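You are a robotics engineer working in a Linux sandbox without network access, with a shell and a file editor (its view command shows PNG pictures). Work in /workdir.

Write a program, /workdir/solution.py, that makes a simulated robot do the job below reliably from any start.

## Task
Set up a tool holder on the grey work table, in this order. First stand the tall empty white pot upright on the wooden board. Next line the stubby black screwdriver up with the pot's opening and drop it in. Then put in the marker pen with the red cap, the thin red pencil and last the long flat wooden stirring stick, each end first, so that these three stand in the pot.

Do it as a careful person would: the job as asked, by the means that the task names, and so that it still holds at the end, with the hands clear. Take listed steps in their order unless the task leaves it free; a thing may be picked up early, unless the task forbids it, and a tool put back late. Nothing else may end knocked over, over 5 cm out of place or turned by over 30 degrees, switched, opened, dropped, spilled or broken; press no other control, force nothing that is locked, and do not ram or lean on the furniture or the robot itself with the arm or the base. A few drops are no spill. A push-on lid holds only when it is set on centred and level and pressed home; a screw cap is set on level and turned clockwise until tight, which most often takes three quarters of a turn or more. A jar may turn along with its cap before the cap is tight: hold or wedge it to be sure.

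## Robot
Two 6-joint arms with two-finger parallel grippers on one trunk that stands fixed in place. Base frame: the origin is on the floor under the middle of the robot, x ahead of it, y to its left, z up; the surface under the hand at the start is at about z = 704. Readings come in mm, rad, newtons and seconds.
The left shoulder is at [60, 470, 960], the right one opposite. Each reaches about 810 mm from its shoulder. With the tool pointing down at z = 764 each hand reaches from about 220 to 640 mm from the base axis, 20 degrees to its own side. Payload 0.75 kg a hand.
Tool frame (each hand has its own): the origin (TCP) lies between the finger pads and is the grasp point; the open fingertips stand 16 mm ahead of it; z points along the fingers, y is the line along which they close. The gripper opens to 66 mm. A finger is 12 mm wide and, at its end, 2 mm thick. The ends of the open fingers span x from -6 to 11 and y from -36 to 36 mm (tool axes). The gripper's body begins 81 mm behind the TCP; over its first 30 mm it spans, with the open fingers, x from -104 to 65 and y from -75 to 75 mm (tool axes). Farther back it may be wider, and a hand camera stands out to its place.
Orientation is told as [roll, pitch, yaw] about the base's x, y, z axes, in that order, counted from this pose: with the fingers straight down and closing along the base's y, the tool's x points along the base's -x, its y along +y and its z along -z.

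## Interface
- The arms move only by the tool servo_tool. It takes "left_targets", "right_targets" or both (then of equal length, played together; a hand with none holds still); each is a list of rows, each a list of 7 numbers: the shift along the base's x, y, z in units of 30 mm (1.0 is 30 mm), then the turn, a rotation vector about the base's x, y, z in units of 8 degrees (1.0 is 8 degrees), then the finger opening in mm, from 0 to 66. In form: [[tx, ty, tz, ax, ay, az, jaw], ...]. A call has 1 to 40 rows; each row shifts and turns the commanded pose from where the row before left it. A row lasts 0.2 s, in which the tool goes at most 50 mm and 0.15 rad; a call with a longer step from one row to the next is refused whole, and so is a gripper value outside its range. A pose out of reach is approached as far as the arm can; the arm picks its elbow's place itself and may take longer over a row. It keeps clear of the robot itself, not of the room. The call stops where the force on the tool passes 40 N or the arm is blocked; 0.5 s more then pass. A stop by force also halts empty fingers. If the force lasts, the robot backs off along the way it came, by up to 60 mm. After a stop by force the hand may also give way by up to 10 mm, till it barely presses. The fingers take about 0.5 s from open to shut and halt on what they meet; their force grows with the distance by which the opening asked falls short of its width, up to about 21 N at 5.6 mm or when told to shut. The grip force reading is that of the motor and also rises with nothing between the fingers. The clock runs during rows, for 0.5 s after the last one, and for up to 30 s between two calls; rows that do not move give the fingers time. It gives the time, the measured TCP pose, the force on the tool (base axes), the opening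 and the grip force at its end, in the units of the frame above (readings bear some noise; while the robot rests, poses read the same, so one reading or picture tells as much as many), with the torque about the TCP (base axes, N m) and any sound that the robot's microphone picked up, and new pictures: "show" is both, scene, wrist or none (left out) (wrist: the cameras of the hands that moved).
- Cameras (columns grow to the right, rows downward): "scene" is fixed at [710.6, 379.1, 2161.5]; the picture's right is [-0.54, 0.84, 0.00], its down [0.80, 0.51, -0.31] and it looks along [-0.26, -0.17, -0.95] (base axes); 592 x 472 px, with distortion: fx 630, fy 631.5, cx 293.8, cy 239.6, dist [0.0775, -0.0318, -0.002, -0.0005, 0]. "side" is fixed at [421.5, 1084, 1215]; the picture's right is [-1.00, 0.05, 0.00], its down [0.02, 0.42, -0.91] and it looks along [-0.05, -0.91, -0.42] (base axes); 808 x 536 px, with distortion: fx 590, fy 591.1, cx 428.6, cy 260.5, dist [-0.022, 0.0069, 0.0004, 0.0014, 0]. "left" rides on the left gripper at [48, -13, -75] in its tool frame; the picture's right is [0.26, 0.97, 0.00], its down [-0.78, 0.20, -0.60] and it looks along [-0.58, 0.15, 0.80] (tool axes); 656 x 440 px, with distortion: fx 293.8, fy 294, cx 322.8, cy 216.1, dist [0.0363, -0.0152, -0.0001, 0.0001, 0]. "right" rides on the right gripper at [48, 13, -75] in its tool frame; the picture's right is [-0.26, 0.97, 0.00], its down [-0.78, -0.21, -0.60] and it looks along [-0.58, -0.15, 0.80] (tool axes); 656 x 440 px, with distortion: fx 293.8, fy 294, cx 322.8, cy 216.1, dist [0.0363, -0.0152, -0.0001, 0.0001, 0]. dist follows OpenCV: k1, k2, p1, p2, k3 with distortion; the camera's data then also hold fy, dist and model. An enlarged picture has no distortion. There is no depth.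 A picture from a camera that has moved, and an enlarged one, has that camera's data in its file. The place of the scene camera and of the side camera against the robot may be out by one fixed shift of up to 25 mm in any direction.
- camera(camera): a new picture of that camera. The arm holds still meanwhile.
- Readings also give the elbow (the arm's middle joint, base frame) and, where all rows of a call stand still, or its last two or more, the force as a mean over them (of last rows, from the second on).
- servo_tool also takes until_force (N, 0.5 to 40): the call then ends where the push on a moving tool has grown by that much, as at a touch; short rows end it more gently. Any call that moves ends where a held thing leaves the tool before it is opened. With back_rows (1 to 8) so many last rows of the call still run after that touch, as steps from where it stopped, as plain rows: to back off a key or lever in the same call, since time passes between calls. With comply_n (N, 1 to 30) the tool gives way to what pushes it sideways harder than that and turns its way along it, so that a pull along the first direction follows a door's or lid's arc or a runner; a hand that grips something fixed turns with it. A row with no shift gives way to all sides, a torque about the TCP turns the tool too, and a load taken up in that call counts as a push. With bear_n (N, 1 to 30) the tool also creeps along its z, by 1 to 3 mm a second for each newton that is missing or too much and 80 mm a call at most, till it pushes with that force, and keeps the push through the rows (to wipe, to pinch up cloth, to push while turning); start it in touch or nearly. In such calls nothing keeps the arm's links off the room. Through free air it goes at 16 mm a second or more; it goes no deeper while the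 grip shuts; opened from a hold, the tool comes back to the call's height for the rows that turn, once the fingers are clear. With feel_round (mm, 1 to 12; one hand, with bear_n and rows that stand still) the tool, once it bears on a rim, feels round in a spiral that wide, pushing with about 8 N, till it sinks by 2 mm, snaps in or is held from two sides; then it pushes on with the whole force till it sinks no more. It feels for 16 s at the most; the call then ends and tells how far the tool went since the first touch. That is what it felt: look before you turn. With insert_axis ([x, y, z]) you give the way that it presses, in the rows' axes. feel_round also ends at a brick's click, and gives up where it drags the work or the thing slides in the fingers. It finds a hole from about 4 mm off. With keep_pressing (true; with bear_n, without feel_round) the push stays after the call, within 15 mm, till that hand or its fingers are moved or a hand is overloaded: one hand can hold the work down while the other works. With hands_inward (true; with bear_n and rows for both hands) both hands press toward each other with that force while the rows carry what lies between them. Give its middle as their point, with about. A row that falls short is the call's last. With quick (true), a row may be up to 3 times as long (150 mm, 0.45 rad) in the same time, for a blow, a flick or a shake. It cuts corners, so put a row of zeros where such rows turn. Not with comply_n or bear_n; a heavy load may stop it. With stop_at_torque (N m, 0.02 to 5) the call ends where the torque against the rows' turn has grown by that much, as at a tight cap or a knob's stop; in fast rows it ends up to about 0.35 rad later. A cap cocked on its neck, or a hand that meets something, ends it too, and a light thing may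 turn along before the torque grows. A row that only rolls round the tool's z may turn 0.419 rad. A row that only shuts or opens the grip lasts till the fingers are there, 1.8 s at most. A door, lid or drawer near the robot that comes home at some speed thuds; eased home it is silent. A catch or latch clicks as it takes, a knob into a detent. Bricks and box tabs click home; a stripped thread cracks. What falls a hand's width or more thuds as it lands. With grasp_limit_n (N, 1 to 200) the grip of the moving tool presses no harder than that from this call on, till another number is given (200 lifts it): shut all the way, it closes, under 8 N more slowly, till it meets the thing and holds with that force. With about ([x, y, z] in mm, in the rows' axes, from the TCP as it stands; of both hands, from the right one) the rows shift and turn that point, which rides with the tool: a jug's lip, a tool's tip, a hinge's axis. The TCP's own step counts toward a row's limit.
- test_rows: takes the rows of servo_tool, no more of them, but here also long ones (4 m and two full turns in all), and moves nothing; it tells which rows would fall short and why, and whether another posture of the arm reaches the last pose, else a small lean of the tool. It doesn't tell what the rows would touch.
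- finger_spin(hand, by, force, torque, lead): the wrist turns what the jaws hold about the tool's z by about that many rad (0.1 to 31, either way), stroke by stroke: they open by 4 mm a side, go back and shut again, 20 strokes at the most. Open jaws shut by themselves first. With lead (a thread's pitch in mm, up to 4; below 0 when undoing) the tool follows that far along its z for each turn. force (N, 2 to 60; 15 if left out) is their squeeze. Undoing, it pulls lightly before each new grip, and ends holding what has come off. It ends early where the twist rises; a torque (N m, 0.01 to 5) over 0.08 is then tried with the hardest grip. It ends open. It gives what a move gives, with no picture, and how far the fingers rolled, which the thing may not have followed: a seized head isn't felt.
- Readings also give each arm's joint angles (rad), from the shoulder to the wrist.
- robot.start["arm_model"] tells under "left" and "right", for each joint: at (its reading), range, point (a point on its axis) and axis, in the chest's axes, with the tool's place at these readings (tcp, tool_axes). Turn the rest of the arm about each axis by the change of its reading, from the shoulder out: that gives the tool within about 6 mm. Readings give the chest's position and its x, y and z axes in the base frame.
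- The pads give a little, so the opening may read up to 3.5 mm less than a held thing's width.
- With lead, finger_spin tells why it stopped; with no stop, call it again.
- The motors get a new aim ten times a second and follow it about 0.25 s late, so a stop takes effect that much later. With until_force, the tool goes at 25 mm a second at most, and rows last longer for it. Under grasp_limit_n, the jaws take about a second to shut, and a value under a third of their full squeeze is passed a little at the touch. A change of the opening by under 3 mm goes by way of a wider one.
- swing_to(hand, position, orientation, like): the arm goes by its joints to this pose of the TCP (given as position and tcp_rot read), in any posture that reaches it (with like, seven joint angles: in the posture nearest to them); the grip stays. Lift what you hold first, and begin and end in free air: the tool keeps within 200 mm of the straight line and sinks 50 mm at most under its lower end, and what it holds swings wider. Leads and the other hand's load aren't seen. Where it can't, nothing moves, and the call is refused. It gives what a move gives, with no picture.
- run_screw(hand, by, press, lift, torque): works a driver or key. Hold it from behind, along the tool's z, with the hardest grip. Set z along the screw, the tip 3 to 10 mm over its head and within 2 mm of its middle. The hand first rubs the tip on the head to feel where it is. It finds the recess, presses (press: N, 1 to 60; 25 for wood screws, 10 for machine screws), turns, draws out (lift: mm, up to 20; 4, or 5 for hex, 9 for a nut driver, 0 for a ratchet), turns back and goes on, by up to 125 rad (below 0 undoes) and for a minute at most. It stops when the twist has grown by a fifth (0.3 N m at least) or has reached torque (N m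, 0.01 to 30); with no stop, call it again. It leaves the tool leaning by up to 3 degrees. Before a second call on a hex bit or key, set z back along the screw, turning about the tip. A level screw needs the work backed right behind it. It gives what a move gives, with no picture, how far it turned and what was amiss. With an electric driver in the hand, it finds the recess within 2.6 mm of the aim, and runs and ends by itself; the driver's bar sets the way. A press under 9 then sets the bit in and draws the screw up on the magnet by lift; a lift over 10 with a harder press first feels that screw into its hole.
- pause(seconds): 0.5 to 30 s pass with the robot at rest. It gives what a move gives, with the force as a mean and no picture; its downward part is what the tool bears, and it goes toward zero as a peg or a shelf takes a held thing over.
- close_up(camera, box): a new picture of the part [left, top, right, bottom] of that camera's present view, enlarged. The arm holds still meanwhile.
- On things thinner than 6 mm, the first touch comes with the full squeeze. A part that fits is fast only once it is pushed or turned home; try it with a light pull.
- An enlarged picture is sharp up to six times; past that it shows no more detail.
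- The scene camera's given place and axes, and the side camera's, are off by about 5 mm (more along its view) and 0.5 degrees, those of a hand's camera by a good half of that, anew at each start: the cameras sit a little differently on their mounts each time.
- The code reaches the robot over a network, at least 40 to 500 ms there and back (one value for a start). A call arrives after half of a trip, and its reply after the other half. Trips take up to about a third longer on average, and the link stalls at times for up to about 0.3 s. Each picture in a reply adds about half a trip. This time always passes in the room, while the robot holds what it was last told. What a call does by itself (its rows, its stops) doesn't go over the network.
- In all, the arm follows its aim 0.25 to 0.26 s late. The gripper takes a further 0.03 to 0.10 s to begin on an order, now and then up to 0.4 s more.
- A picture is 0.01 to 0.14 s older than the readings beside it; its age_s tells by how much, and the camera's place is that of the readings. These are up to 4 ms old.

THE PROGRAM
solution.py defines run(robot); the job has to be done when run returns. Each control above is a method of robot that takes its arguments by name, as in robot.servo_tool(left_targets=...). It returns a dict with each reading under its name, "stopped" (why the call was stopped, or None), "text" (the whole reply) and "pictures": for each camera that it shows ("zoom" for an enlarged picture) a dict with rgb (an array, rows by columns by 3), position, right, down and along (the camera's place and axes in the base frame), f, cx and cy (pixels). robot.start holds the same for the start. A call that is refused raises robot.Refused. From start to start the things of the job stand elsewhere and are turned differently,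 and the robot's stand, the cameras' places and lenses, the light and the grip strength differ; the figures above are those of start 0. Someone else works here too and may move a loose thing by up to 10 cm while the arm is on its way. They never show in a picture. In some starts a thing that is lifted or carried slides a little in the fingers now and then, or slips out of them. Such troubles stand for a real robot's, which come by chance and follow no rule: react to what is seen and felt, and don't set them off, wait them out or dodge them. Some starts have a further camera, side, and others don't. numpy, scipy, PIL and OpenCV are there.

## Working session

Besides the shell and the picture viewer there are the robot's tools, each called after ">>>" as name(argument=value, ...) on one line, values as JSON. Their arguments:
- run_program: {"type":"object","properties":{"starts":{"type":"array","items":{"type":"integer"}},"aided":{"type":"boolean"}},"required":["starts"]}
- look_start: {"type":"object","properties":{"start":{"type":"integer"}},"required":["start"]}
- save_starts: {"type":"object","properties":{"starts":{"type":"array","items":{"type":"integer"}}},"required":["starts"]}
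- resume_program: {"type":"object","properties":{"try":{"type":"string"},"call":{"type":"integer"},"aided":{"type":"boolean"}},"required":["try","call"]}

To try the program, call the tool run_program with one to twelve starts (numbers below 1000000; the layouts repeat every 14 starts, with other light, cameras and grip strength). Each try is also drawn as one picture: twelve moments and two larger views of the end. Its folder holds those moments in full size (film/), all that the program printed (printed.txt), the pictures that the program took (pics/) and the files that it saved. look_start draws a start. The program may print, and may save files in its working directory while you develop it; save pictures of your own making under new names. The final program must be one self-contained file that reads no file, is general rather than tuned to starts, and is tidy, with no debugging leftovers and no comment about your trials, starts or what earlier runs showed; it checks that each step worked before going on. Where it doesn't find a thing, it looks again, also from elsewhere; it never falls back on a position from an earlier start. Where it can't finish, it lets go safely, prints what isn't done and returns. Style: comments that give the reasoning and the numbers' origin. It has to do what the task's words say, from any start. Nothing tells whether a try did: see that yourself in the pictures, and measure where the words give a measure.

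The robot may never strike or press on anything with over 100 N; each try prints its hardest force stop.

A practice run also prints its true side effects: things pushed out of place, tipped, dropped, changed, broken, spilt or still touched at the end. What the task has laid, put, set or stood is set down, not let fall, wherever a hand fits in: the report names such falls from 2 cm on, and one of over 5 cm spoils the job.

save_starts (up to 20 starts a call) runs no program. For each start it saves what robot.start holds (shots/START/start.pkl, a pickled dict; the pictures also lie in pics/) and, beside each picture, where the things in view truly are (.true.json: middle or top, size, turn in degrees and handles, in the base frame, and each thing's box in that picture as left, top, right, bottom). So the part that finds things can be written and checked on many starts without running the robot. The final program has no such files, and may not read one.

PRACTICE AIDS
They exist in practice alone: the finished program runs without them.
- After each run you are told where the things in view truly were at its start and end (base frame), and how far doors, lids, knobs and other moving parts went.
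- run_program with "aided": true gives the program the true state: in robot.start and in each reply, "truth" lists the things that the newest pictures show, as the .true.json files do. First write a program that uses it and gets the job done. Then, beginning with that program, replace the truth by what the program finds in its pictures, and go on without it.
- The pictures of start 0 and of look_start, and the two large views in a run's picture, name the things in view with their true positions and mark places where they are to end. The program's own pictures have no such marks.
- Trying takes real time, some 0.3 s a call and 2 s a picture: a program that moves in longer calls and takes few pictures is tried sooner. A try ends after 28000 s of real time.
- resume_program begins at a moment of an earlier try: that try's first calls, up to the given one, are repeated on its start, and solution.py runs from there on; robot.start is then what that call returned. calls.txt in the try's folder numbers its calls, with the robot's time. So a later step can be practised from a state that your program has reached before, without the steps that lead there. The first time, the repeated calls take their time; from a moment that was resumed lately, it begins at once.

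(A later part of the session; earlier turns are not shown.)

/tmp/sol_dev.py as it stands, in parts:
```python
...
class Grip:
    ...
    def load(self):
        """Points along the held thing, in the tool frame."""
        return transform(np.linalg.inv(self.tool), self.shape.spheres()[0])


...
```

```bash
cd /workdir; cat src/3_vision.py; cat dev/harness.py dev/build.sh dev/tplan.py dev/lib.py
```

```text
# ------------------------------------------------------------------------------------ vision

def camera_pose(picture):
    axes = np.stack([picture["right"], picture["down"], picture["along"]], -1)
    return pose(Rotation.from_matrix(axes).as_matrix(), np.asarray(picture["position"], float))


def in_work_area(points):
    return np.all((points[..., :2] > WORK_AREA[0]) & (points[..., :2] < WORK_AREA[1]), axis=-1)


class View:
    """An undistorted picture with its camera pose and maps of the colours that matter."""

    def __init__(self, picture, camera, solids=(), board=None):
        self.camera = camera
        self.focal = np.array([picture["f"], picture.get("fy", picture["f"])])
        self.centre = np.array([picture["cx"], picture["cy"]])
        image = np.asarray(picture["rgb"], np.float32)
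        self.size = np.array(image.shape[1::-1])
        if picture.get("dist") is not None:
            matrix = np.diag([*self.focal, 1.0])
            matrix[:2, 2] = self.centre
            image = cv2.undistort(image, matrix, np.asarray(picture["dist"], float))
        self.seen = np.pad(np.ones(self.size[::-1] - 12, np.uint8), 6)
        self.hide(solids)

        # Differences of log channels, taken against the table, do not depend on exposure or
        # colour cast. In these terms the stick has red 0.055 and yellow 0.12, the board 0.12
        # and 0.18, red lacquer 0.6 and 0 (0.15 in glare), and the black handle light -0.8.
        r, g, b = np.moveaxis(np.log(cv2.GaussianBlur(image, (0, 0), 0.7) + 8), -1, 0)
        tones = np.stack([(r + g + b) / 3, r - g, g - b], -1)
        self.light, red, yellow = np.moveaxis(tones - self.table_tone(tones, board), -1, 0)
        self.warmth = red + yellow
        is_red = ramp(red - 0.8 * np.maximum(yellow, 0), 0.06, 0.2)
        wood = (ramp(yellow + red / 2, 0.05, 0.11) * ramp(yellow, 0.5, 0.35) * (1 - is_red)
                * ramp(self.light, -0.9, -0.6))
        self.colours = {
            "red": is_red, "wood": wood, "pale": wood * ramp(red, 0.12, 0.09),
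            "dark": ramp(self.light, -0.4, -0.65) * ramp(red, -0.09, -0.04) * ramp(red, 0.3, 0.15),
            "table": (np.hypot(red, yellow) < 0.07) * ramp(self.light, -0.6, -0.4)}

    def table_tone(self, tones, board):
        """The commonest tone among the brighter pixels that fall on the bare work area."""
        pixels = grid(np.arange(0, self.size[0], 4), np.arange(0, self.size[1], 4))
        u, v = pixels.astype(int).T
        ground = self.on_plane(pixels, TABLE)
        bare = in_work_area(ground) & (self.seen[v, u] > 0)
        if board is not None:
            bare &= inside_board(board, ground) < -30
        samples = tones[v, u][bare if bare.sum() > 200 else self.seen[v, u] > 0]
        samples = samples[samples[:, 0] > np.percentile(samples[:, 0], 80) - 0.4]
        trials = samples[::len(samples) // 100 + 1, None, 1:]
        alike = np.linalg.norm(samples[:, 1:] - trials, axis=-1) < 0.035
        return np.median(samples[alike[alike.sum(axis=1).argmax()]], axis=0)

    def hide(self, solids):
        """Mark what lies behind these convex solids as unseen, with 2 mm to spare."""
        spare = 2 * np.vstack([np.eye(3), -np.eye(3)])
        for corners in solids:
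            points = (corners[:, None] + spare).reshape(-1, 3)
            points = points[(points - self.camera[:3, 3]) @ self.camera[:3, 2] > 8]
            if len(points) > 2:
                hull = cv2.convexHull(self.project(points).astype(np.int32))
                cv2.fillConvexPoly(self.seen, hull, 0)

    def project(self, points):
        local = (points - self.camera[:3, 3]) @ self.camera[:3, :3]
        return local[..., :2] / np.maximum(local[..., 2:], 1.0) * self.focal + self.centre

    def on_plane(self, pixels, height):
        rays = np.c_[(pixels - self.centre) / self.focal, np.ones(len(pixels))]
        rays = rays @ self.camera[:3, :3].T
        return self.camera[:3, 3] + rays * (height - self.camera[2, 3]) / rays[:, 2:].clip(max=-1e-3)

    @staticmethod
    def sample(image, pixels, order=1):
        return map_coordinates(image, [pixels[..., 1], pixels[..., 0]], np.float32, order=order)

    def plan_view(self, image, height, area, cell):
        """The image laid on a level plane (rows along x), and where it was seen."""
        axes = [np.arange(low, high, cell) for low, high in area.T]
        pixels = self.project(grid(*axes, [height])).reshape(len(axes[0]), len(axes[1]), 2)
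        return self.sample(image, pixels), self.sample(self.seen, pixels, 0)


def agreement(shape, views, poses):
    """How well each pose explains the pictures: 1 at best, 0 if hidden, below 0 if absent."""
    total = np.zeros(len(poses))
    for view in views:
        middle, axis, across = poses[:, :3, 3], poses[:, :3, 0], poses[:, :3, 1]
        if shape is not BOARD_SHAPE:        # a round thing shows its width square to the sight line
            across = unit(np.cross(axis, middle - view.camera[:3, 3]))
        for colour, weight, spots in shape.marks:
            pixels = view.project(middle[:, None] + spots @ np.stack([axis, across], 1))
            value = view.sample(view.colours[colour], pixels)
            if weight > 0:                  # a miss counts half, since glare can bleach a colour
                value = 1.5 * value - 0.5
            total += weight * (value * view.sample(view.seen, pixels, 0)).mean(axis=1)
    return total / len(views)


def best_fit(shape, views, trials, to_pose):
    """Refine the most promising of the trials (x, y, angle); returns agreement and pose."""
    def rate(parameters):
        return agreement(shape, views, to_pose(parameters))

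    if not len(trials):
        return -1.0, None
    scores = np.concatenate([rate(part) for part in np.array_split(trials, len(trials) // 8000 + 1)])
    noise, results = np.random.default_rng(0), []
    for _ in range(4):
        guess = trials[scores.argmax()]
        scores[np.all(np.abs(trials - guess) < [25, 25, 0.5], axis=1)] = -np.inf
        for spread in (1.0, 0.7, 0.5, 0.35, 0.25, 0.15):
            cloud = guess + spread * noise.normal(size=(150, 3)) * [5, 5, 4 * DEG]
            guess = cloud[np.argsort(-rate(cloud))[:15]].mean(axis=0)
        results.append((rate(guess[None])[0], to_pose(guess[None])[0]))
    return max(results, key=lambda result: result[0])


def lying(shape, height_at):
    """Turns (x, y, azimuth) into the pose of the thing lying on whatever is there."""
    def to_pose(p):
        return along(np.c_[p[:, :2], height_at(p) + shape.height / 2], heading(p[:, 2]))
    return to_pose


def find_lying(shape, views, board, allowed):
    """Best place of a lying thing among the allowed ones, tried from all spots of its colour."""
    colour, key_x = shape.key
    spots = np.vstack([view.on_plane(
        np.argwhere((view.colours[colour] > 0.6) & (view.seen > 0))[:, ::-1], TABLE + shape.height)
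        for view in views])
    cell = np.clip(shape.width / 3, 4, 14)
    spots = np.unique(np.round(spots[allowed(spots), :2] / cell), axis=0) * cell
    index, azimuth = grid(np.arange(len(spots)), circle(72)).T
    trials = np.c_[spots[index.astype(int)] - key_x * heading(azimuth)[:, :2], azimuth]
    return best_fit(shape, views, trials, lying(shape, lambda p: support_height(board, p)))


def find_in_pot(shape, views, pot):
    """Best place of a thing within the pot: leaning on its wall or, if it fits, lying flat."""
    trials = grid(np.arange(-45, 46, 6), np.arange(-45, 46, 6), circle(48))
    trials = trials[np.hypot(trials[:, 0], trials[:, 1]) < 46]

    def leaning(end):
        return lambda p: standing(shape, pot, p[:, :2], p[:, 2],
                                  lean_angle(shape, p[:, :2], p[:, 2]), end)

    fits = [best_fit(shape, views, trials, leaning(end)) for end in (1, -1)]
    if shape.length < 2 * POT_FLOOR_RADIUS:
        fits = [(score - 0.2, place) for score, place in fits]      # lying is far more likely
        flat = trials[np.hypot(trials[:, 0], trials[:, 1]) < 20] + [*pot[:2], 0]
        floor = lying(shape, lambda p: np.full(len(p), pot[2] + POT_FLOOR))
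        fits.append(best_fit(shape, views, flat, floor))
    return max(fits, key=lambda fit: fit[0])


def find_pot(view, board, area):
    """The pot's rim is a thin bright ring of known size; returns its strength and the pot's foot.

    The strength is the share of the ring's visible part that stands out by 5 % or more from its
    surroundings. The pot may stand on the table or on the board, so both heights are tried, and
    three radii allow for an error in the camera's height.
    """
    area, margin = np.round(area), int(POT_RIM_RADIUS) + 8
    steps = np.arange(-margin, margin + 1)
    middles = grid(*[np.arange(low, high) for low, high in area.T])
    found = []
    for height in (TABLE, TABLE + BOARD[2]):
        light, seen = view.plan_view(view.light, height + POT_HEIGHT, area + [[-margin], [margin]], 1)
        seen = cv2.erode(seen, np.ones((7, 7)))
        ridge = np.clip((light - cv2.GaussianBlur(light, (0, 0), 3.5)) / 0.05, -1, 1) * (light > -0.4)
        supported = support_height(board, middles) == height
        for radius in POT_RIM_RADIUS + np.array([-1.5, 0, 1.5]):
            ring = np.exp(-(np.hypot(steps, steps[:, None]) - radius) ** 2)
            total, share = (cv2.filter2D(image, -1, ring / ring.sum())[margin:-margin, margin:-margin]
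                            for image in (ridge * seen, seen))
            strength = (total / share.clip(0.5)).ravel() * supported
            found.append((strength.max(), np.r_[middles[strength.argmax()], height]))
    return max(found, key=lambda pot: pot[0])


def board_edges(view, board, reach):
    """Points of the board's outline (own frame), the pixels where they show, and edge normals."""
    t, found = np.linspace(-0.9, 0.9, 30)[:, None], []
    for normal in np.array([[1, 0, 0], [-1, 0, 0], [0, 1, 0], [0, -1, 0]]):
        points = (normal + t * np.cross(UP, normal)) * BOARD / 2
        outward = board[:3, :3] @ normal
        # Where the camera sees a side face, the outline is that face's lower edge.
        sees_side = outward @ (view.camera[:3, 3] - transform(board, points)[0]) > 0
        points[:, 2] = -BOARD[2] / 2 if sees_side else BOARD[2] / 2
        world = transform(board, points)
        pixels = view.project(world)
        tangent = unit(pixels[-1] - pixels[0])
        across = np.array([-tangent[1], tangent[0]])
        across *= np.sign(across @ (view.project(world[0] + outward) - pixels[0]))
        scan = pixels[:, None] + np.arange(-reach, reach + 0.1, 0.2)[:, None] * across
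        drop = (view.sample(view.warmth, scan - 1.5 * across)
                - view.sample(view.warmth, scan + 1.5 * across))
        edge = scan[np.arange(len(scan)), drop.argmax(axis=1)]
        good = ((view.sample(view.seen, scan, 0).min(axis=1) > 0) & (drop.max(axis=1) > 0.06)
                & (view.sample(view.colours["wood"], edge - 4 * across) > 0.5))
        found.append(np.c_[points, edge, np.tile(across, (len(edge), 1))][good])
    return np.vstack(found)


def edge_misses(view, board, edges):
    pixels = view.project(transform(board, edges[:, :3]))
    return np.sum((pixels - edges[:, 3:5]) * edges[:, 5:], axis=1)


def nudge(six):
    """A small change of pose: three shifts, then a rotation vector."""
    return pose(turn(six[3:]), six[:3])


def trace_board(view, board, spread):
    """Fit the board's outline, starting from a rough pose; returns the pose and the edge points.

    All six freedoms are fitted, since the camera may be off as well. The pose changes about
    the camera, by about `spread` (three mm, three rad) at the most.
    """
    change, edges = np.zeros(6), np.zeros((0, 7))

    def moved(x):
        return view.camera @ nudge(x * spread) @ np.linalg.inv(view.camera) @ board

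    for reach in (12, 6, 3):
        edges = board_edges(view, moved(change), reach * np.clip(0.4 * view.focal[0] / np.linalg.norm(
            view.camera[:3, 3] - board[:3, 3]) + 0.5, 0.6, 1.0))
        if len(edges) < 25:
            break
        change = least_squares(lambda x: np.r_[edge_misses(view, moved(x), edges), x], change,
                               loss="cauchy", f_scale=reach / 4).x
    return moved(change), edges


# ---- development harness (not part of the final program)
import pickle as _pickle, builtins as _builtins, traceback as _traceback
_LOG=[]; _NOTES=open('notes.txt','w')
np.set_printoptions(precision=2,suppress=True,linewidth=170)
def note(*a): print(*a,file=_NOTES,flush=True)
class _Proxy:
    def __init__(s,r):
        s._r=r; s.Refused=r.Refused; s.start={k:v for k,v in r.start.items() if k!='truth'}; _LOG.append(('start',{},r.start))
    def __getattr__(s,n):
        def call(**k):
            try: r=getattr(s._r,n)(**k)
            except s._r.Refused as e:
                _LOG.append((n,k,{'refused':str(e)})); note('#%d'%(len(_LOG)-1),n,'REFUSED',e,np.array(k.get('like',[]))); raise
            _LOG.append((n,k,r))
            h=k.get('hand') or ('left' if 'left_targets' in k else 'right' if 'right_targets' in k else None)
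            if h: note('  #%d'%(len(_LOG)-1),n,h[0],len(k.get(h+'_targets',[])),'t%.1f'%r['t'],np.array(r[h+'_position']).round(0),np.delete(r[h+'_joint angles'],2),'F',np.array(r[h+'_ft_force']).round(0),'w',r[h+'_gripper_width'],(r['stopped'] or '').replace('; the commanded pose now lies on the row\'s line, as far along as the tool got','').replace('the force on the tool changed by as much as was asked','TOUCH'),'OUTOFREACH' if 'out of reach' in r['text'] else '')
            else: note('  #%d'%(len(_LOG)-1),n,k)
            return {a:b for a,b in r.items() if a!='truth'}
        return call
_VIEWS=[]; _init=View.__init__; _JOB=[]; _jinit=Job.__init__
def _job_init(s,r): _jinit(s,r); _JOB.append(s)
Job.__init__=_job_init
def _view_init(s,picture,camera,solids=(),board=None):
    import sys; _init(s,picture,camera,solids,board); f=sys._getframe(2); stack=[]
    while f and f.f_code.co_name!='run': stack.append(f.f_code.co_name); f=f.f_back
    r=_JOB[-1].room
    _VIEWS.append(dict(call=len(_LOG)-1,picture=picture,camera=camera,solids=solids,board=board,stack=stack,pot=r.pot,things={k.name:v for k,v in r.things.items()},truth=_LOG[-1][2].get('truth'),offsets=[a.offsets for a in _JOB[-1].arms]))
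    g=getattr(_JOB[-1],'grip',None); tr=_LOG[-1][2].get('truth') or []
    for t in tr:
        if g is not None and g.arm.jaw==0 and g.shape.name in t['name']:
            P=g.arm.tool@np.linalg.inv(g.tool); R=g.arm.tool[:3,:3]
            note('HELD',t['name'],'middle off (tool axes)',(np.array(t['centre'])-P[:3,3])@R,'tilt',t.get('tilt'),'expected %.0f'%np.degrees(np.arcsin(abs(P[2,0]))),'z',t.get('foot_top_z'))
        if 'inspect' in stack and any(k.name in t['name'] for k in TOOLS) and np.hypot(*(t['centre'][:2]-r.pot[:2]))<90 or t['name']=='mixing pot' and ('inspect' in stack or 'carry_pot' in stack):
            note('TRUE',t['name'],t['centre'],'yaw',t.get('yaw'),'tilt',t.get('tilt'),t.get('foot_top_z'))
View.__init__=_view_init
_run=run
def run(robot):
    try: _run(_Proxy(robot))
    except Exception: note(_traceback.format_exc()); raise
    finally:
        for v in _VIEWS: v['picture']=dict(v['picture'],rgb=cv2.imencode('.jpg',np.asarray(v['picture']['rgb'])[:,:,::-1],[cv2.IMWRITE_JPEG_QUALITY,96,cv2.IMWRITE_JPEG_SAMPLING_FACTOR,cv2.IMWRITE_JPEG_SAMPLING_FACTOR_444])[1])
        _pickle.dump(([(n,k,{a:b for a,b in r.items() if a!='pictures'}) for n,k,r in _LOG],_VIEWS),open('log.pkl','wb'))
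cd /workdir; cat src/[0-9]_*.py dev/harness.py > solution.py; python3 -c "import ast;ast.parse(open('/workdir/solution.py').read())"
import sys; sys.path.insert(0,'/workdir/dev')
from lib import *; import time
S=module()
def truth_room(d,T):
    arms=[S.Arm(Fake(d),h) for h in('left','right')]; room=S.Room(arms)
    t=T['sample board']; room.board=S.along(np.array(t['centre'],float),S.heading(np.radians(t['yaw'])))
    room.pot=np.r_[T['mixing pot']['centre'][:2],704.]
    for sh in S.TOOLS:
        t=T[NAMES[sh.name]]; room.things[sh]=S.along(np.r_[t['centre'][:2],704+sh.height/2],S.heading(np.radians(t['yaw'])))
    return arms,room
if __name__=='__main__':
  for s in map(int,sys.argv[1:]):
    d,T=load(s); arms,room=truth_room(d,T); t0=time.time()
    for a in arms: S.plan_calibration(a,room)
    arm,f,l,tg=S.plan_pot(arms,room)
    print(s,'pot',arm.side,arm.solve(S.shifted(f,room.pot)),arm.solve(S.shifted(l,tg)),'off %.0f'%np.linalg.norm(tg[:2]-room.board[:2,3]),'%.1fs'%(time.time()-t0))
    room.pot=tg
    for sh in S.TOOLS:
        t0=time.time()
        try: c,g,rel=S.plan_grip(arms,room,sh)
        except S.Setback as e: print('   !!!',e); del room.things[sh]; continue
        pick=room.things[sh]@g.tool; P=rel@np.linalg.inv(g.tool)
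        hand=g.arm.hand_points(sh.width+12,11)
        print('  ',sh.name[:3],g.arm.side[0],'c%.2f'%c,'slant %.0f'%np.degrees(np.arcsin(pick[2,0])),'cl %.0f'%room.clearance(S.transform(pick,g.arm.hand_points(sh.width+26,11)),sh),g.arm.solve(pick),g.arm.solve(rel),'tilt %.0f'%np.degrees(np.arccos(abs(P[2,0]))),'z %.0f'%(P[2,3]-tg[2]),'gap %.0f'%room.clearance(S.transform(rel,hand),sh),'%.1fs'%(time.time()-t0))
        if sh is S.SCREWDRIVER: P=S.along(tg+[0,0,20],S.unit(P[:3,0]*[1,1,0]))
        room.things[sh]=P
import sys,glob,types
sys.path.insert(0,'/workdir/dev')
from common import *
def source(): return ''.join(open(f).read() for f in sorted(glob.glob('/workdir/src/[0-9]_*.py')))
def module():
    open('/tmp/sol_dev.py','w').write(source()); sys.path.insert(0,'/tmp')
    import sol_dev; return sol_dev
NAMES={'board':'sample board','screwdriver':'stubby screwdriver','marker':'marker pen','pencil':'pencil','stick':'stirring stick'}
class Fake:
    def __init__(s,start): s.start=start
```

```bash
cd /workdir; for s in 15 0; do echo == $s; grep -n -B3 "REFUSED" runs/009_start$s/notes.txt | cut -c1-330 | head -30; done; ls runs/009_start15/pics | head -50
```

```text
== 15
161-  #118 servo_tool r 9 t158.1 [ 360. -347.  780.] [ 0.09  0.31  2.49 -1.55 -0.49  0.64] F [  6.   3. -11.] w 34.0  
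162-  #119 camera {'camera': 'right'}
163-HELD stubby screwdriver middle off (tool axes) [-7.75 -4.04  2.57] tilt 19 expected 1 z [756.0, 800.0]
164:#120 swing_to REFUSED it found no way there; nothing moved [ 0.37  0.35  0.    2.08 -0.94 -0.07  1.28]
--
213-  #152 servo_tool r 9 t203.1 [ 360. -340.  782.] [ 0.13  0.3   2.51 -1.41 -0.46  0.61] F [  8.   2. -12.] w 33.8  
214-  #153 camera {'camera': 'right'}
215-HELD stubby screwdriver middle off (tool axes) [-5.18 -4.71  3.46] tilt 9 expected 0 z [758.0, 797.0]
216:#154 swing_to REFUSED it found no way there; nothing moved [ 0.4   0.34  0.    2.1  -0.84 -0.05  1.26]
== 0
316-  #221 servo_tool l 7 t313.3 [395. 568. 762.] [-0.41  0.36  2.31  0.85  0.3   1.59] F [ 10.   4. -11.] w 21.1  
317-  #222 camera {'camera': 'left'}
318-HELD stirring stick middle off (tool axes) [5.46 2.15 1.72] tilt 2 expected 2 z [742.0, 755.0]
319:#223 swing_to REFUSED it found no way there; nothing moved [-0.04  0.23  0.    2.19  0.96  0.13  0.84]
--
367-  #251 servo_tool l 7 t353.9 [392. 565. 763.] [-0.41  0.35  2.33  0.86  0.3   1.57] F [ 12.   4. -11.] w 21.1  
368-  #252 camera {'camera': 'left'}
369-HELD stirring stick middle off (tool axes) [6.97 0.14 2.38] tilt 1 expected 2 z [745.0, 756.0]
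370:#253 swing_to REFUSED it found no way there; nothing moved [0.09 0.18 0.   2.16 1.01 0.06 0.58]
--
419-  #282 servo_tool l 7 t396.5 [398. 561. 763.] [-0.39  0.36  2.32  0.88  0.29  1.57] F [ 11.   3. -12.] w 21.2  
420-  #283 camera {'camera': 'left'}
421-HELD stirring stick middle off (tool axes) [6.27 0.36 0.39] tilt 2 expected 2 z [745.0, 756.0]
422:#284 swing_to REFUSED it found no way there; nothing moved [0.1  0.18 0.   2.16 1.01 0.06 0.58]
000_left.json
000_left.png
000_right.json
000_right.png
000_scene.json
000_scene.png
000_side.json
000_side.png
008_scene.json
008_scene.png
013_left.json
013_left.png
016_left.json
016_left.png
020_left.json
020_left.png
024_left.json
024_left.png
027_left.json
027_left.png
031_left.json
031_left.png
040_right.json
040_right.png
043_right.json
043_right.png
047_right.json
047_right.png
052_right.json
052_right.png
055_right.json
055_right.png
059_right.json
059_right.png
064_scene.json
064_scene.png
065_zoom.json
065_zoom.png
066_scene.json
066_scene.png
069_left.json
069_left.png
074_left.json
074_left.png
086_zoom.json
086_zoom.png
097_left.json
097_left.png
102_scene.json
102_scene.png
```

```bash
cd /workdir; cat > /tmp/sw.py <<'E'
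import pickle,glob,numpy as np
np.set_printoptions(precision=2,suppress=True,linewidth=170)
for f in sorted(glob.glob('runs/*/log.pkl')):
    try: L=pickle.load(open(f,'rb'))
    except Exception as e: print(f,e); continue
    if isinstance(L,tuple): L=L[0]
    last=None;n=0
    for e in L:
        try: nme,k,r=e
        except: break
        if nme=='swing_to' and 'like' in k:
            n+=1
            h=k['hand']; q=np.delete(k['like'],2)
            if abs(q[4])<0.25 or 'refused' in r:
                print(f[5:16],h[0],np.delete(last[h+'_joint angles'],2),np.round(last[h+'_position']),'->',q,np.round(k['position']),'w',last[h+'_gripper_width'],'REFUSED' if 'refused' in r else np.delete(r[h+'_joint angles'],2))
        if 'left_position' in r: last=r
    print(f,n)
E
python3 /tmp/sw.py
```

```text
runs/002_start3/log.pkl 0
runs/003_start11/log.pkl 0
runs/003_start13/log.pkl 0
runs/003_start3/log.pkl 0
runs/003_start9/log.pkl 0
004_start3/ r [ 0.29  0.23  1.71  0.    1.2  -0.01] [ 449. -351.  930.] -> [ 0.3  0.3  1.9  0.3 -0.9  0.5] [ 624. -344. 1100.] w 66.0 REFUSED
004_start3/ r [ 0.3   0.33  1.96 -0.01  0.25  2.01] [ 530. -325.  863.] -> [0.3  0.3  1.95 0.   0.1  2.  ] [ 558. -316.  900.] w 66.0 [ 0.3   0.33  1.96 -0.    0.11  2.  ]
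004_start3/ r [0.29 0.33 1.97 0.04 0.1  1.96] [ 552. -320.  882.] -> [0.3  0.3  1.95 0.   0.   2.  ] [ 570. -312.  915.] w 66.0 [ 0.3   0.33  1.96 -0.02  0.    2.02]
004_start3/ r [ 0.3   0.33  1.96 -0.59  0.    2.59] [ 565. -314.  897.] -> [0.3  0.3  1.95 1.   0.15 1.  ] [ 552. -292.  904.] w 66.0 [0.3  0.33 1.96 0.97 0.15 1.02]
004_start3/ r [0.29 0.33 1.96 0.99 0.16 1.01] [ 546. -295.  883.] -> [ 0.3   0.3   1.95  0.   -0.15  2.  ] [ 587. -307.  940.] w 66.0 [ 0.3   0.33  1.96  0.03 -0.14  1.97]
runs/004_start3/log.pkl 11
005_start3/ l [ 0.96  0.64  1.27 -0.58  0.64 -2.55] [475.  -5. 915.] -> [ 0.86  0.44  1.65 -1.07  0.11 -2.25] [472.  20. 947.] w 65.9 [ 0.86  0.49  1.64 -1.05  0.11 -2.27]
005_start3/ l [0.62 0.46 1.81 1.26 0.74 1.25] [392.  74. 882.] -> [0.9  0.37 1.93 1.33 0.21 1.63] [354.  31. 880.] w 65.9 [0.9  0.41 1.93 1.32 0.22 1.64]
005_start3/ r [0.35 0.32 2.05 1.22 0.91 1.05] [ 392. -191.  887.] -> [0.8  0.22 2.18 1.36 0.18 1.6 ] [ 352. -119.  872.] w 66.0 [0.8  0.25 2.17 1.37 0.18 1.59]
005_start3/ r [ 1.25  0.15  2.3   1.5  -0.54  2.15] [ 288. -116.  889.] -> [1.03 0.16 2.09 0.86 0.   2.45] [312. -45. 931.] w 66.0 [1.04 0.16 2.11 0.98 0.   2.33]
005_start3/ l [ 1.24  0.3   2.23  0.55 -0.33 -0.36] [245.  34. 862.] -> [ 1.24  0.46  2.23  0.54 -0.34 -0.34] [238.  55. 787.] w 66.1 REFUSED
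005_start3/ l [ 1.24  0.3   2.23  0.55 -0.33 -0.36] [245.  34. 862.] -> [ 0.86  0.1   2.15  0.41  0.15 -0.27] [352. 115. 920.] w 66.1 [ 0.86  0.13  2.16  0.38  0.15 -0.24]
runs/005_start3/log.pkl 79
008_start15 r [ 0.79  0.59  1.24 -1.47  0.49 -1.13] [ 602.  -58. 1041.] -> [ 0.57  0.48  1.37 -0.67  0.18 -1.96] [ 628. -131. 1034.] w 66.1 [ 0.57  0.53  1.37 -0.66  0.19 -1.98]
008_start15 r [ 0.57  0.53  1.37 -0.66  0.19 -1.98] [ 629. -129. 1001.] -> [ 0.62  0.34  1.66 -1.44  0.09 -2.31] [ 566. -129. 1013.] w 66.1 [ 0.62  0.39  1.66 -1.47  0.1  -2.28]
008_start15 r [ 0.67  0.53  1.58 -0.05 -1.09 -2.76] [ 546.  -70. 1140.] -> [ 0.6   0.38  1.46 -0.21 -0.17 -2.89] [ 594.  -94. 1120.] w 66.1 [ 0.6   0.42  1.48 -0.22 -0.17 -2.88]
008_start15 r [ 0.07  0.14  2.1  -0.92  0.83 -2.48] [ 454. -559.  910.] -> [-0.12  0.3   1.81 -0.79  0.22 -1.63] [ 608. -566.  949.] w 66.1 [-0.12  0.31  1.82 -0.77  0.23 -1.66]
008_start15 r [-0.02 -0.11  1.9  -1.02  0.92 -0.22] [ 477. -611. 1092.] -> [ 0.16 -0.15  1.63 -1.64  0.1  -0.75] [ 568. -407. 1313.] w 66.1 [ 0.16 -0.12  1.64 -1.68  0.1  -0.71]
008_start15 r [ 0.27 -0.06  1.61 -1.12 -0.8  -0.28] [ 488. -218. 1335.] -> [ 0.49 -0.15  1.87 -0.26 -0.2  -0.61] [ 505. -219. 1231.] w 66.1 [ 0.49 -0.11  1.87 -0.25 -0.21 -0.63]
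008_start15 r [ 0.7  -0.12  1.66  0.44  0.42 -1.78] [ 425. -114. 1204.] -> [ 0.61  0.08  1.63  1.33  0.05 -0.96] [ 528. -132. 1182.] w 66.1 [ 0.61  0.08  1.65  1.34  0.05 -0.98]
008_start15 r [ 0.15 -0.21  1.35  1.    0.43  1.49] [ 498. -332. 1424.] -> [ 0.21 -0.18  1.06  1.57  0.19  0.23] [ 427. -352. 1584.] w 66.1 [ 0.21 -0.19  1.07  1.55  0.2   0.25]
008_start15 r [ 0.21 -0.14  1.35 -0.36  0.47 -0.33] [ 552. -397. 1352.] -> [ 0.31 -0.07  1.07 -0.37  0.13 -0.81] [ 511. -337. 1511.] w 66.1 [ 0.3  -0.07  1.09 -0.34  0.15 -0.84]
008_start15 r [ 0.3  -0.07  1.09 -0.34  0.15 -0.84] [ 517. -337. 1502.] -> [ 0.43  0.05  1.05  0.33 -0.2  -0.45] [ 517. -276. 1518.] w 66.1 [ 0.42  0.04  1.07  0.34 -0.19 -0.46]
008_start15 r [ 0.42 -0.2   1.29 -0.32 -0.42  2.56] [ 405. -286. 1558.] -> [ 0.45 -0.1   1.21 -0.94 -0.03  0.97] [ 483. -260. 1493.] w 66.1 [ 0.45 -0.1   1.22 -1.   -0.04  1.03]
008_start15 r [ 0.5  -0.03  1.1   0.39 -0.31  2.29] [ 470. -274. 1545.] -> [0.54 0.13 1.31 1.11 0.21 1.8 ] [ 550. -133. 1291.] w 66.1 [0.54 0.14 1.31 1.12 0.2  1.78]
008_start15 r [0.54 0.14 1.31 1.12 0.2  1.78] [ 552. -135. 1290.] -> [0.59 0.33 1.1  0.28 0.12 1.18] [ 596. -105. 1276.] w 66.1 [0.59 0.33 1.11 0.26 0.13 1.21]
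runs/008_start15/log.pkl 70
009_start0/ r [ 0.98  0.42  1.66 -0.35  0.4  -2.65] [397. -15. 913.] -> [ 0.81  0.33  1.96 -1.32 -0.19 -1.97] [399. -58. 903.] w 66.3 [ 0.82  0.37  1.96 -1.32 -0.18 -1.97]
009_start0/ r [0.92 0.58 1.45 0.67 0.59 0.87] [363.  45. 893.] -> [ 1.01  0.34  1.95  1.34 -0.18  1.95] [373. -35. 903.] w 66.3 [ 1.01  0.38  1.95  1.31 -0.18  1.97]
009_start0/ l [-0.41  0.36  2.31  0.85  0.3   1.59] [395. 568. 762.] -> [-0.04  0.23  2.19  0.96  0.13  0.84] [504. 467. 854.] w 21.1 REFUSED
009_start0/ l [-0.41  0.35  2.33  0.86  0.3   1.57] [392. 565. 763.] -> [0.09 0.18 2.16 1.01 0.06 0.58] [522. 417. 892.] w 21.1 REFUSED
009_start0/ l [-0.39  0.36  2.32  0.88  0.29  1.57] [398. 561. 763.] -> [0.1  0.18 2.16 1.01 0.06 0.58] [524. 412. 892.] w 21.2 REFUSED
runs/009_start0/log.pkl 123
009_start15 l [ 0.97  0.25  1.78 -0.18  0.59 -2.82] [357.  68. 930.] -> [ 0.77  0.2   2.01 -0.87  0.01 -2.47] [434. 113. 940.] w 66.1 [ 0.77  0.24  2.01 -0.85  0.02 -2.48]
009_start15 l [ 0.56  0.19  2.24 -1.55 -0.56 -2.11] [361. 155. 888.] -> [ 0.98  0.27  2.09 -1.4   0.15 -1.62] [353.  84. 877.] w 66.1 [ 0.98  0.27  2.11 -1.44  0.15 -1.58]
009_start15 r [ 1.05  0.4   1.55 -0.23  0.68 -2.73] [357.  -9. 928.] -> [ 0.88  0.32  1.83 -0.88  0.11 -2.37] [431. -49. 939.] w 66.1 [ 0.88  0.37  1.83 -0.86  0.12 -2.4 ]
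009_start15 r [ 0.71  0.29  2.1  -1.53 -0.46 -2.02] [362. -94. 886.] -> [ 1.02  0.31  2.03 -1.47  0.08 -1.61] [338. -49. 879.] w 66.1 [ 1.01  0.31  2.05 -1.5   0.07 -1.58]
009_start15 r [ 0.08 -0.02  2.46 -2.15 -0.6   1.34] [ 358. -351.  867.] -> [-0.04 -0.18  2.27 -1.44  0.13  0.88] [ 495. -514. 1016.] w 65.9 [-0.04 -0.15  2.29 -1.44  0.12  0.87]
009_start15 r [ 0.09  0.31  2.49 -1.55 -0.49  0.64] [ 360. -347.  780.] -> [ 0.37  0.35  2.08 -0.94 -0.07  1.28] [ 512. -282.  847.] w 34.0 REFUSED
009_start15 r [ 0.09  0.2   2.49 -1.7  -0.5   0.82] [ 362. -347.  807.] -> [-0.03 -0.03  2.29 -1.14  0.2   0.54] [ 481. -520.  933.] w 65.6 [-0.03  0.    2.3  -1.13  0.19  0.51]
009_start15 r [ 0.13  0.3   2.51 -1.41 -0.46  0.61] [ 360. -340.  782.] -> [ 0.4   0.34  2.1  -0.84 -0.05  1.26] [ 503. -275.  844.] w 33.8 REFUSED
009_start15 r [ 0.13  0.2   2.51 -1.61 -0.45  0.83] [ 364. -342.  806.] -> [-0.01 -0.03  2.3  -1.08  0.23  0.54] [ 474. -514.  927.] w 65.7 [-0.    0.    2.31 -1.09  0.23  0.54]
runs/009_start15/log.pkl 82
runs/009_start6/log.pkl 104
009_start9/ l [0.7  0.39 1.96 1.01 0.36 1.81] [396. 108. 848.] -> [ 0.98  0.21  2.16  0.86 -0.2   2.41] [355.  86. 902.] w 66.1 [ 0.97  0.24  2.16  0.84 -0.18  2.42]
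009_start9/ l [ 0.97  0.24  2.16  0.84 -0.18  2.42] [354.  88. 885.] -> [0.92 0.38 1.79 0.63 0.25 2.48] [373.  14. 907.] w 66.1 [0.92 0.38 1.81 0.63 0.24 2.48]
009_start9/ r [0.78 0.51 1.7  0.89 0.39 2.03] [415. -36. 863.] -> [ 0.98  0.22  2.15  0.89 -0.2   2.38] [357. -83. 902.] w 65.9 [ 0.98  0.26  2.14  0.91 -0.19  2.35]
runs/009_start9/log.pkl 82
```

```bash
cd /workdir; cut -c1-190 runs/009_start15/notes.txt | grep -v "swing_to [lr] 0" | grep -v "camera {" | sed -n 30,140p
```

```text
  #75 servo_tool l 7 t99.0 [368. 101. 883.] [0.87 0.49 1.47 0.02 1.14 1.05] F [-0. -0. -9.] w 43.7  
  #76 servo_tool l 3 t100.3 [375.  96. 907.] [0.87 0.46 1.43 0.01 1.16 1.07] F [ 0.  0. -9.] w 43.7  
  #77 servo_tool l 2 t101.6 [376.  96. 909.] [0.87 0.46 1.43 0.   1.16 1.08] F [ 1.  0. -8.] w 65.9  
refind pot 0.97176516 [393.  35. 716.]
===== putting in the screwdriver
survey pot 0.9679215 [392.  36. 716.]
board check 0.19918161630630493 [0.72] [381.9   75.16 710.  ]
survey screwdriver 0.9282613769173622 [ 376.07 -335.96  720.5 ]
survey marker 0.9607919380068779 [ 428.58 -119.98  713.  ]
survey pencil 0.9668057896196842 [ 510.49 -282.08  708.  ]
survey stick 0.9989032000303268 [515.52 472.62 708.  ]
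close look screwdriver 0.9733480215072632 (array([ 374.63, -334.91,  720.5 ]), array([0.5 , 0.86, 0.  ]))
PLAN screwdriver right cost 1.27 end 1 fall 0 slant -35 goal [391.05  27.73 825.33] [-0.09 -0.33 -0.94]
  #91 servo_tool r 1 t119.0 [ 361. -353.  787.] [ 0.07  0.28  2.5  -1.59 -0.5   0.64] F [3. 2. 4.] w 66.1  
low look 0.7750000208616257 [ 8.  -0.7  0. ] -0.029786658529532342
  #93 servo_tool r 3 t120.7 [ 358. -353.  753.] [ 0.08  0.42  2.5  -1.32 -0.51  0.38] F [-0. -2.  6.] w 62.2  
  #94 servo_tool r 1 t121.5 [ 361. -352.  752.] [ 0.08  0.43  2.5  -1.28 -0.51  0.34] F [-2.  0.  7.] w 62.2  
  #95 servo_tool r 7 t123.6 [ 358. -351.  724.] [ 0.08  0.55  2.48 -1.13 -0.56  0.15] F [-8.  0.  9.] w 62.2  
touch -0.22863643666687494 [ 0.88  2.86 -0.34]
  #96 servo_tool r 2 t124.9 [ 358. -351.  724.] [ 0.07  0.55  2.48 -1.13 -0.56  0.15] F [-7.  1. 10.] w 34.1  
width 34.1
HELD stubby screwdriver middle off (tool axes) [-3.23 -1.77  1.19] tilt 1 expected 0 z [704.0, 737.0]
  #98 servo_tool r 9 t128.5 [ 359. -351.  782.] [ 0.08  0.3   2.5  -1.55 -0.5   0.64] F [-4.  1.  0.] w 0.1 stopped in row 9 (right hand): the held thing left the tool; the commanded pose is
!!!!! putting in the screwdriver: stopped in row 9 (right hand): the held thing left the tool; the commanded pose is now the measured one
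  #99 servo_tool r 4 t130.4 [ 361. -350.  782.] [ 0.08  0.3   2.5  -1.54 -0.5   0.63] F [-0. -1. -1.] w 12.1  
  #100 servo_tool r 8 t132.8 [ 358. -352.  865.] [ 0.08 -0.01  2.46 -2.15 -0.6   1.33] F [ -2.   1. -10.] w 12.1  
  #101 servo_tool r 2 t134.2 [ 358. -351.  867.] [ 0.08 -0.02  2.46 -2.15 -0.6   1.34] F [ 4. -1. -8.] w 65.9  
===== putting in the screwdriver
survey pot 0.967459 [392.  36. 716.]
board check 0.19834835082292557 [0.72] [381.94  75.5  710.  ]
survey screwdriver 0.9240157939493656 [ 380.57 -331.27  720.5 ]
survey marker 0.9607145106419921 [ 428.61 -119.97  713.  ]
survey pencil 0.9659211859107018 [ 510.62 -282.22  708.  ]
survey stick 0.9984038174152374 [515.91 472.85 708.  ]
close look screwdriver 0.9995767772197723 (array([ 376.43, -331.1 ,  720.5 ]), array([0.48, 0.88, 0.  ]))
PLAN screwdriver right cost 1.27 end 1 fall 0 slant -35 goal [391.05  27.73 825.33] [-0.09 -0.33 -0.94]
  #112 servo_tool r 1 t150.1 [ 362. -349.  788.] [ 0.08  0.28  2.48 -1.63 -0.51  0.68] F [3. 1. 2.] w 65.9  
low look 0.7750000208616257 [8.26 0.76 0.  ] -0.043010170814477076
  #114 servo_tool r 3 t151.7 [ 362. -348.  753.] [ 0.09  0.43  2.48 -1.32 -0.51  0.38] F [4. 1. 4.] w 61.7  
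  #115 servo_tool r 7 t153.8 [ 356. -350.  723.] [ 0.09  0.55  2.48 -1.14 -0.55  0.17] F [-7. -2.  9.] w 61.7  
touch -1.603767842379625 [ 4.75  3.67 -1.37]
  #116 servo_tool r 2 t155.1 [ 357. -349.  723.] [ 0.09  0.55  2.48 -1.13 -0.55  0.16] F [-4.  0. 10.] w 33.9  
width 33.9
HELD stubby screwdriver middle off (tool axes) [-7.75 -4.08  2.55] tilt 18 expected 0 z [699.0, 742.0]
  #118 servo_tool r 9 t158.1 [ 360. -347.  780.] [ 0.09  0.31  2.49 -1.55 -0.49  0.64] F [  6.   3. -11.] w 34.0  
HELD stubby screwdriver middle off (tool axes) [-7.75 -4.04  2.57] tilt 19 expected 1 z [756.0, 800.0]
#120 swing_to REFUSED it found no way there; nothing moved [ 0.37  0.35  0.    2.08 -0.94 -0.07  1.28]
  #122 servo_tool r 3 t161.1 [ 363. -349.  756.] [ 0.09  0.41  2.5  -1.27 -0.5   0.33] F [-4. -0.  6.] w 33.7  
  #123 servo_tool r 1 t162.0 [ 360. -348.  750.] [ 0.09  0.43  2.49 -1.28 -0.52  0.33] F [-9. -1.  7.] w 33.7  
  #124 servo_tool r 7 t164.1 [ 359. -348.  724.] [ 0.09  0.55  2.47 -1.13 -0.55  0.16] F [-7. -0.  9.] w 33.7  
!!!!! putting in the screwdriver: it found no way there; nothing moved
  #125 servo_tool r 4 t166.0 [ 361. -347.  724.] [ 0.09  0.55  2.47 -1.13 -0.56  0.15] F [-8. -1.  7.] w 45.7  
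  #126 servo_tool r 8 t168.3 [ 362. -348.  807.] [ 0.09  0.21  2.49 -1.7  -0.5   0.82] F [  8.   1. -10.] w 45.7  
  #127 servo_tool r 2 t169.6 [ 362. -347.  807.] [ 0.09  0.2   2.49 -1.7  -0.5   0.82] F [10. -1. -8.] w 65.6  
===== putting in the screwdriver
survey pot 0.9672624 [392.  36. 716.]
board check 0.16249999403953552 [0.72] [380.67  88.21 710.  ]
survey screwdriver 0.912563182413578 [ 382.71 -329.72  720.5 ]
survey marker 0.9628215543925762 [ 428.62 -120.01  713.  ]
survey pencil 0.9657486453652382 [ 510.53 -282.02  708.  ]
survey stick 0.9984306991100311 [515.9 473.  708. ]
TRUE mixing pot [393.0, 35.0, 781.0] yaw -167.0 tilt 0 [716.0, 846.0]
refind pot 0.9637456 [393.  35. 716.]
in pot screwdriver 0.2806419014930725 [439.12  19.79 767.5 ] [-0. -0.  1.]
close look screwdriver 0.9939246475696564 (array([ 379.18, -327.97,  720.5 ]), array([0.53, 0.85, 0.  ]))
PLAN screwdriver right cost 1.27 end 1 fall 0 slant -35 goal [391.05  27.73 825.33] [-0.09 -0.33 -0.94]
  #145 servo_tool r 1 t193.7 [ 365. -346.  789.] [ 0.11  0.28  2.49 -1.54 -0.48  0.67] F [0. 0. 4.] w 65.6  
low look 0.7750000208616257 [8.66 0.42 0.  ] -0.05886519220894613
  #147 servo_tool r 3 t195.4 [ 365. -345.  753.] [ 0.12  0.42  2.5  -1.16 -0.49  0.31] F [ 4. -0.  6.] w 61.7  
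  #148 servo_tool r 1 t196.3 [ 363. -343.  752.] [ 0.13  0.42  2.5  -1.16 -0.49  0.32] F [6. 0. 1.] w 61.7  
  #149 servo_tool r 7 t198.4 [ 356. -341.  726.] [ 0.14  0.54  2.5  -0.98 -0.55  0.13] F [-5. -3.  9.] w 61.7  
touch 0.5964839257492258 [ 2.14  6.46 -2.23]
  #150 servo_tool r 2 t200.2 [ 358. -341.  725.] [ 0.14  0.54  2.5  -0.97 -0.55  0.12] F [-4. -1.  4.] w 34.1  
width 34.1
HELD stubby screwdriver middle off (tool axes) [-4.74 -5.29  3.24] tilt 8 expected 0 z [702.0, 740.0]
  #152 servo_tool r 9 t203.1 [ 360. -340.  782.] [ 0.13  0.3   2.51 -1.41 -0.46  0.61] F [  8.   2. -12.] w 33.8  
HELD stubby screwdriver middle off (tool axes) [-5.18 -4.71  3.46] tilt 9 expected 0 z [758.0, 797.0]
#154 swing_to REFUSED it found no way there; nothing moved [ 0.4   0.34  0.    2.1  -0.84 -0.05  1.26]
  #156 servo_tool r 3 t205.8 [ 364. -346.  758.] [ 0.13  0.4   2.51 -1.14 -0.48  0.29] F [-2.  0.  5.] w 33.8  
  #157 servo_tool r 1 t206.7 [ 360. -343.  749.] [ 0.13  0.43  2.51 -1.12 -0.5   0.29] F [-9.  0.  9.] w 33.8  
  #158 servo_tool r 7 t208.8 [ 363. -343.  725.] [ 0.13  0.54  2.48 -1.01 -0.54  0.14] F [-10.  -4.  14.] w 33.8  
!!!!! putting in the screwdriver: it found no way there; nothing moved
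  #159 servo_tool r 4 t210.5 [ 364. -342.  724.] [ 0.13  0.55  2.47 -1.01 -0.55  0.14] F [-9. -0.  6.] w 46.3  
  #160 servo_tool r 8 t212.8 [ 365. -342.  806.] [ 0.13  0.2   2.5  -1.58 -0.45  0.8 ] F [ 11.  -0. -10.] w 46.3  
  #161 servo_tool r 2 t214.1 [ 364. -342.  806.] [ 0.13  0.2   2.51 -1.61 -0.45  0.83] F [ 7. -0. -9.] w 65.7  
```

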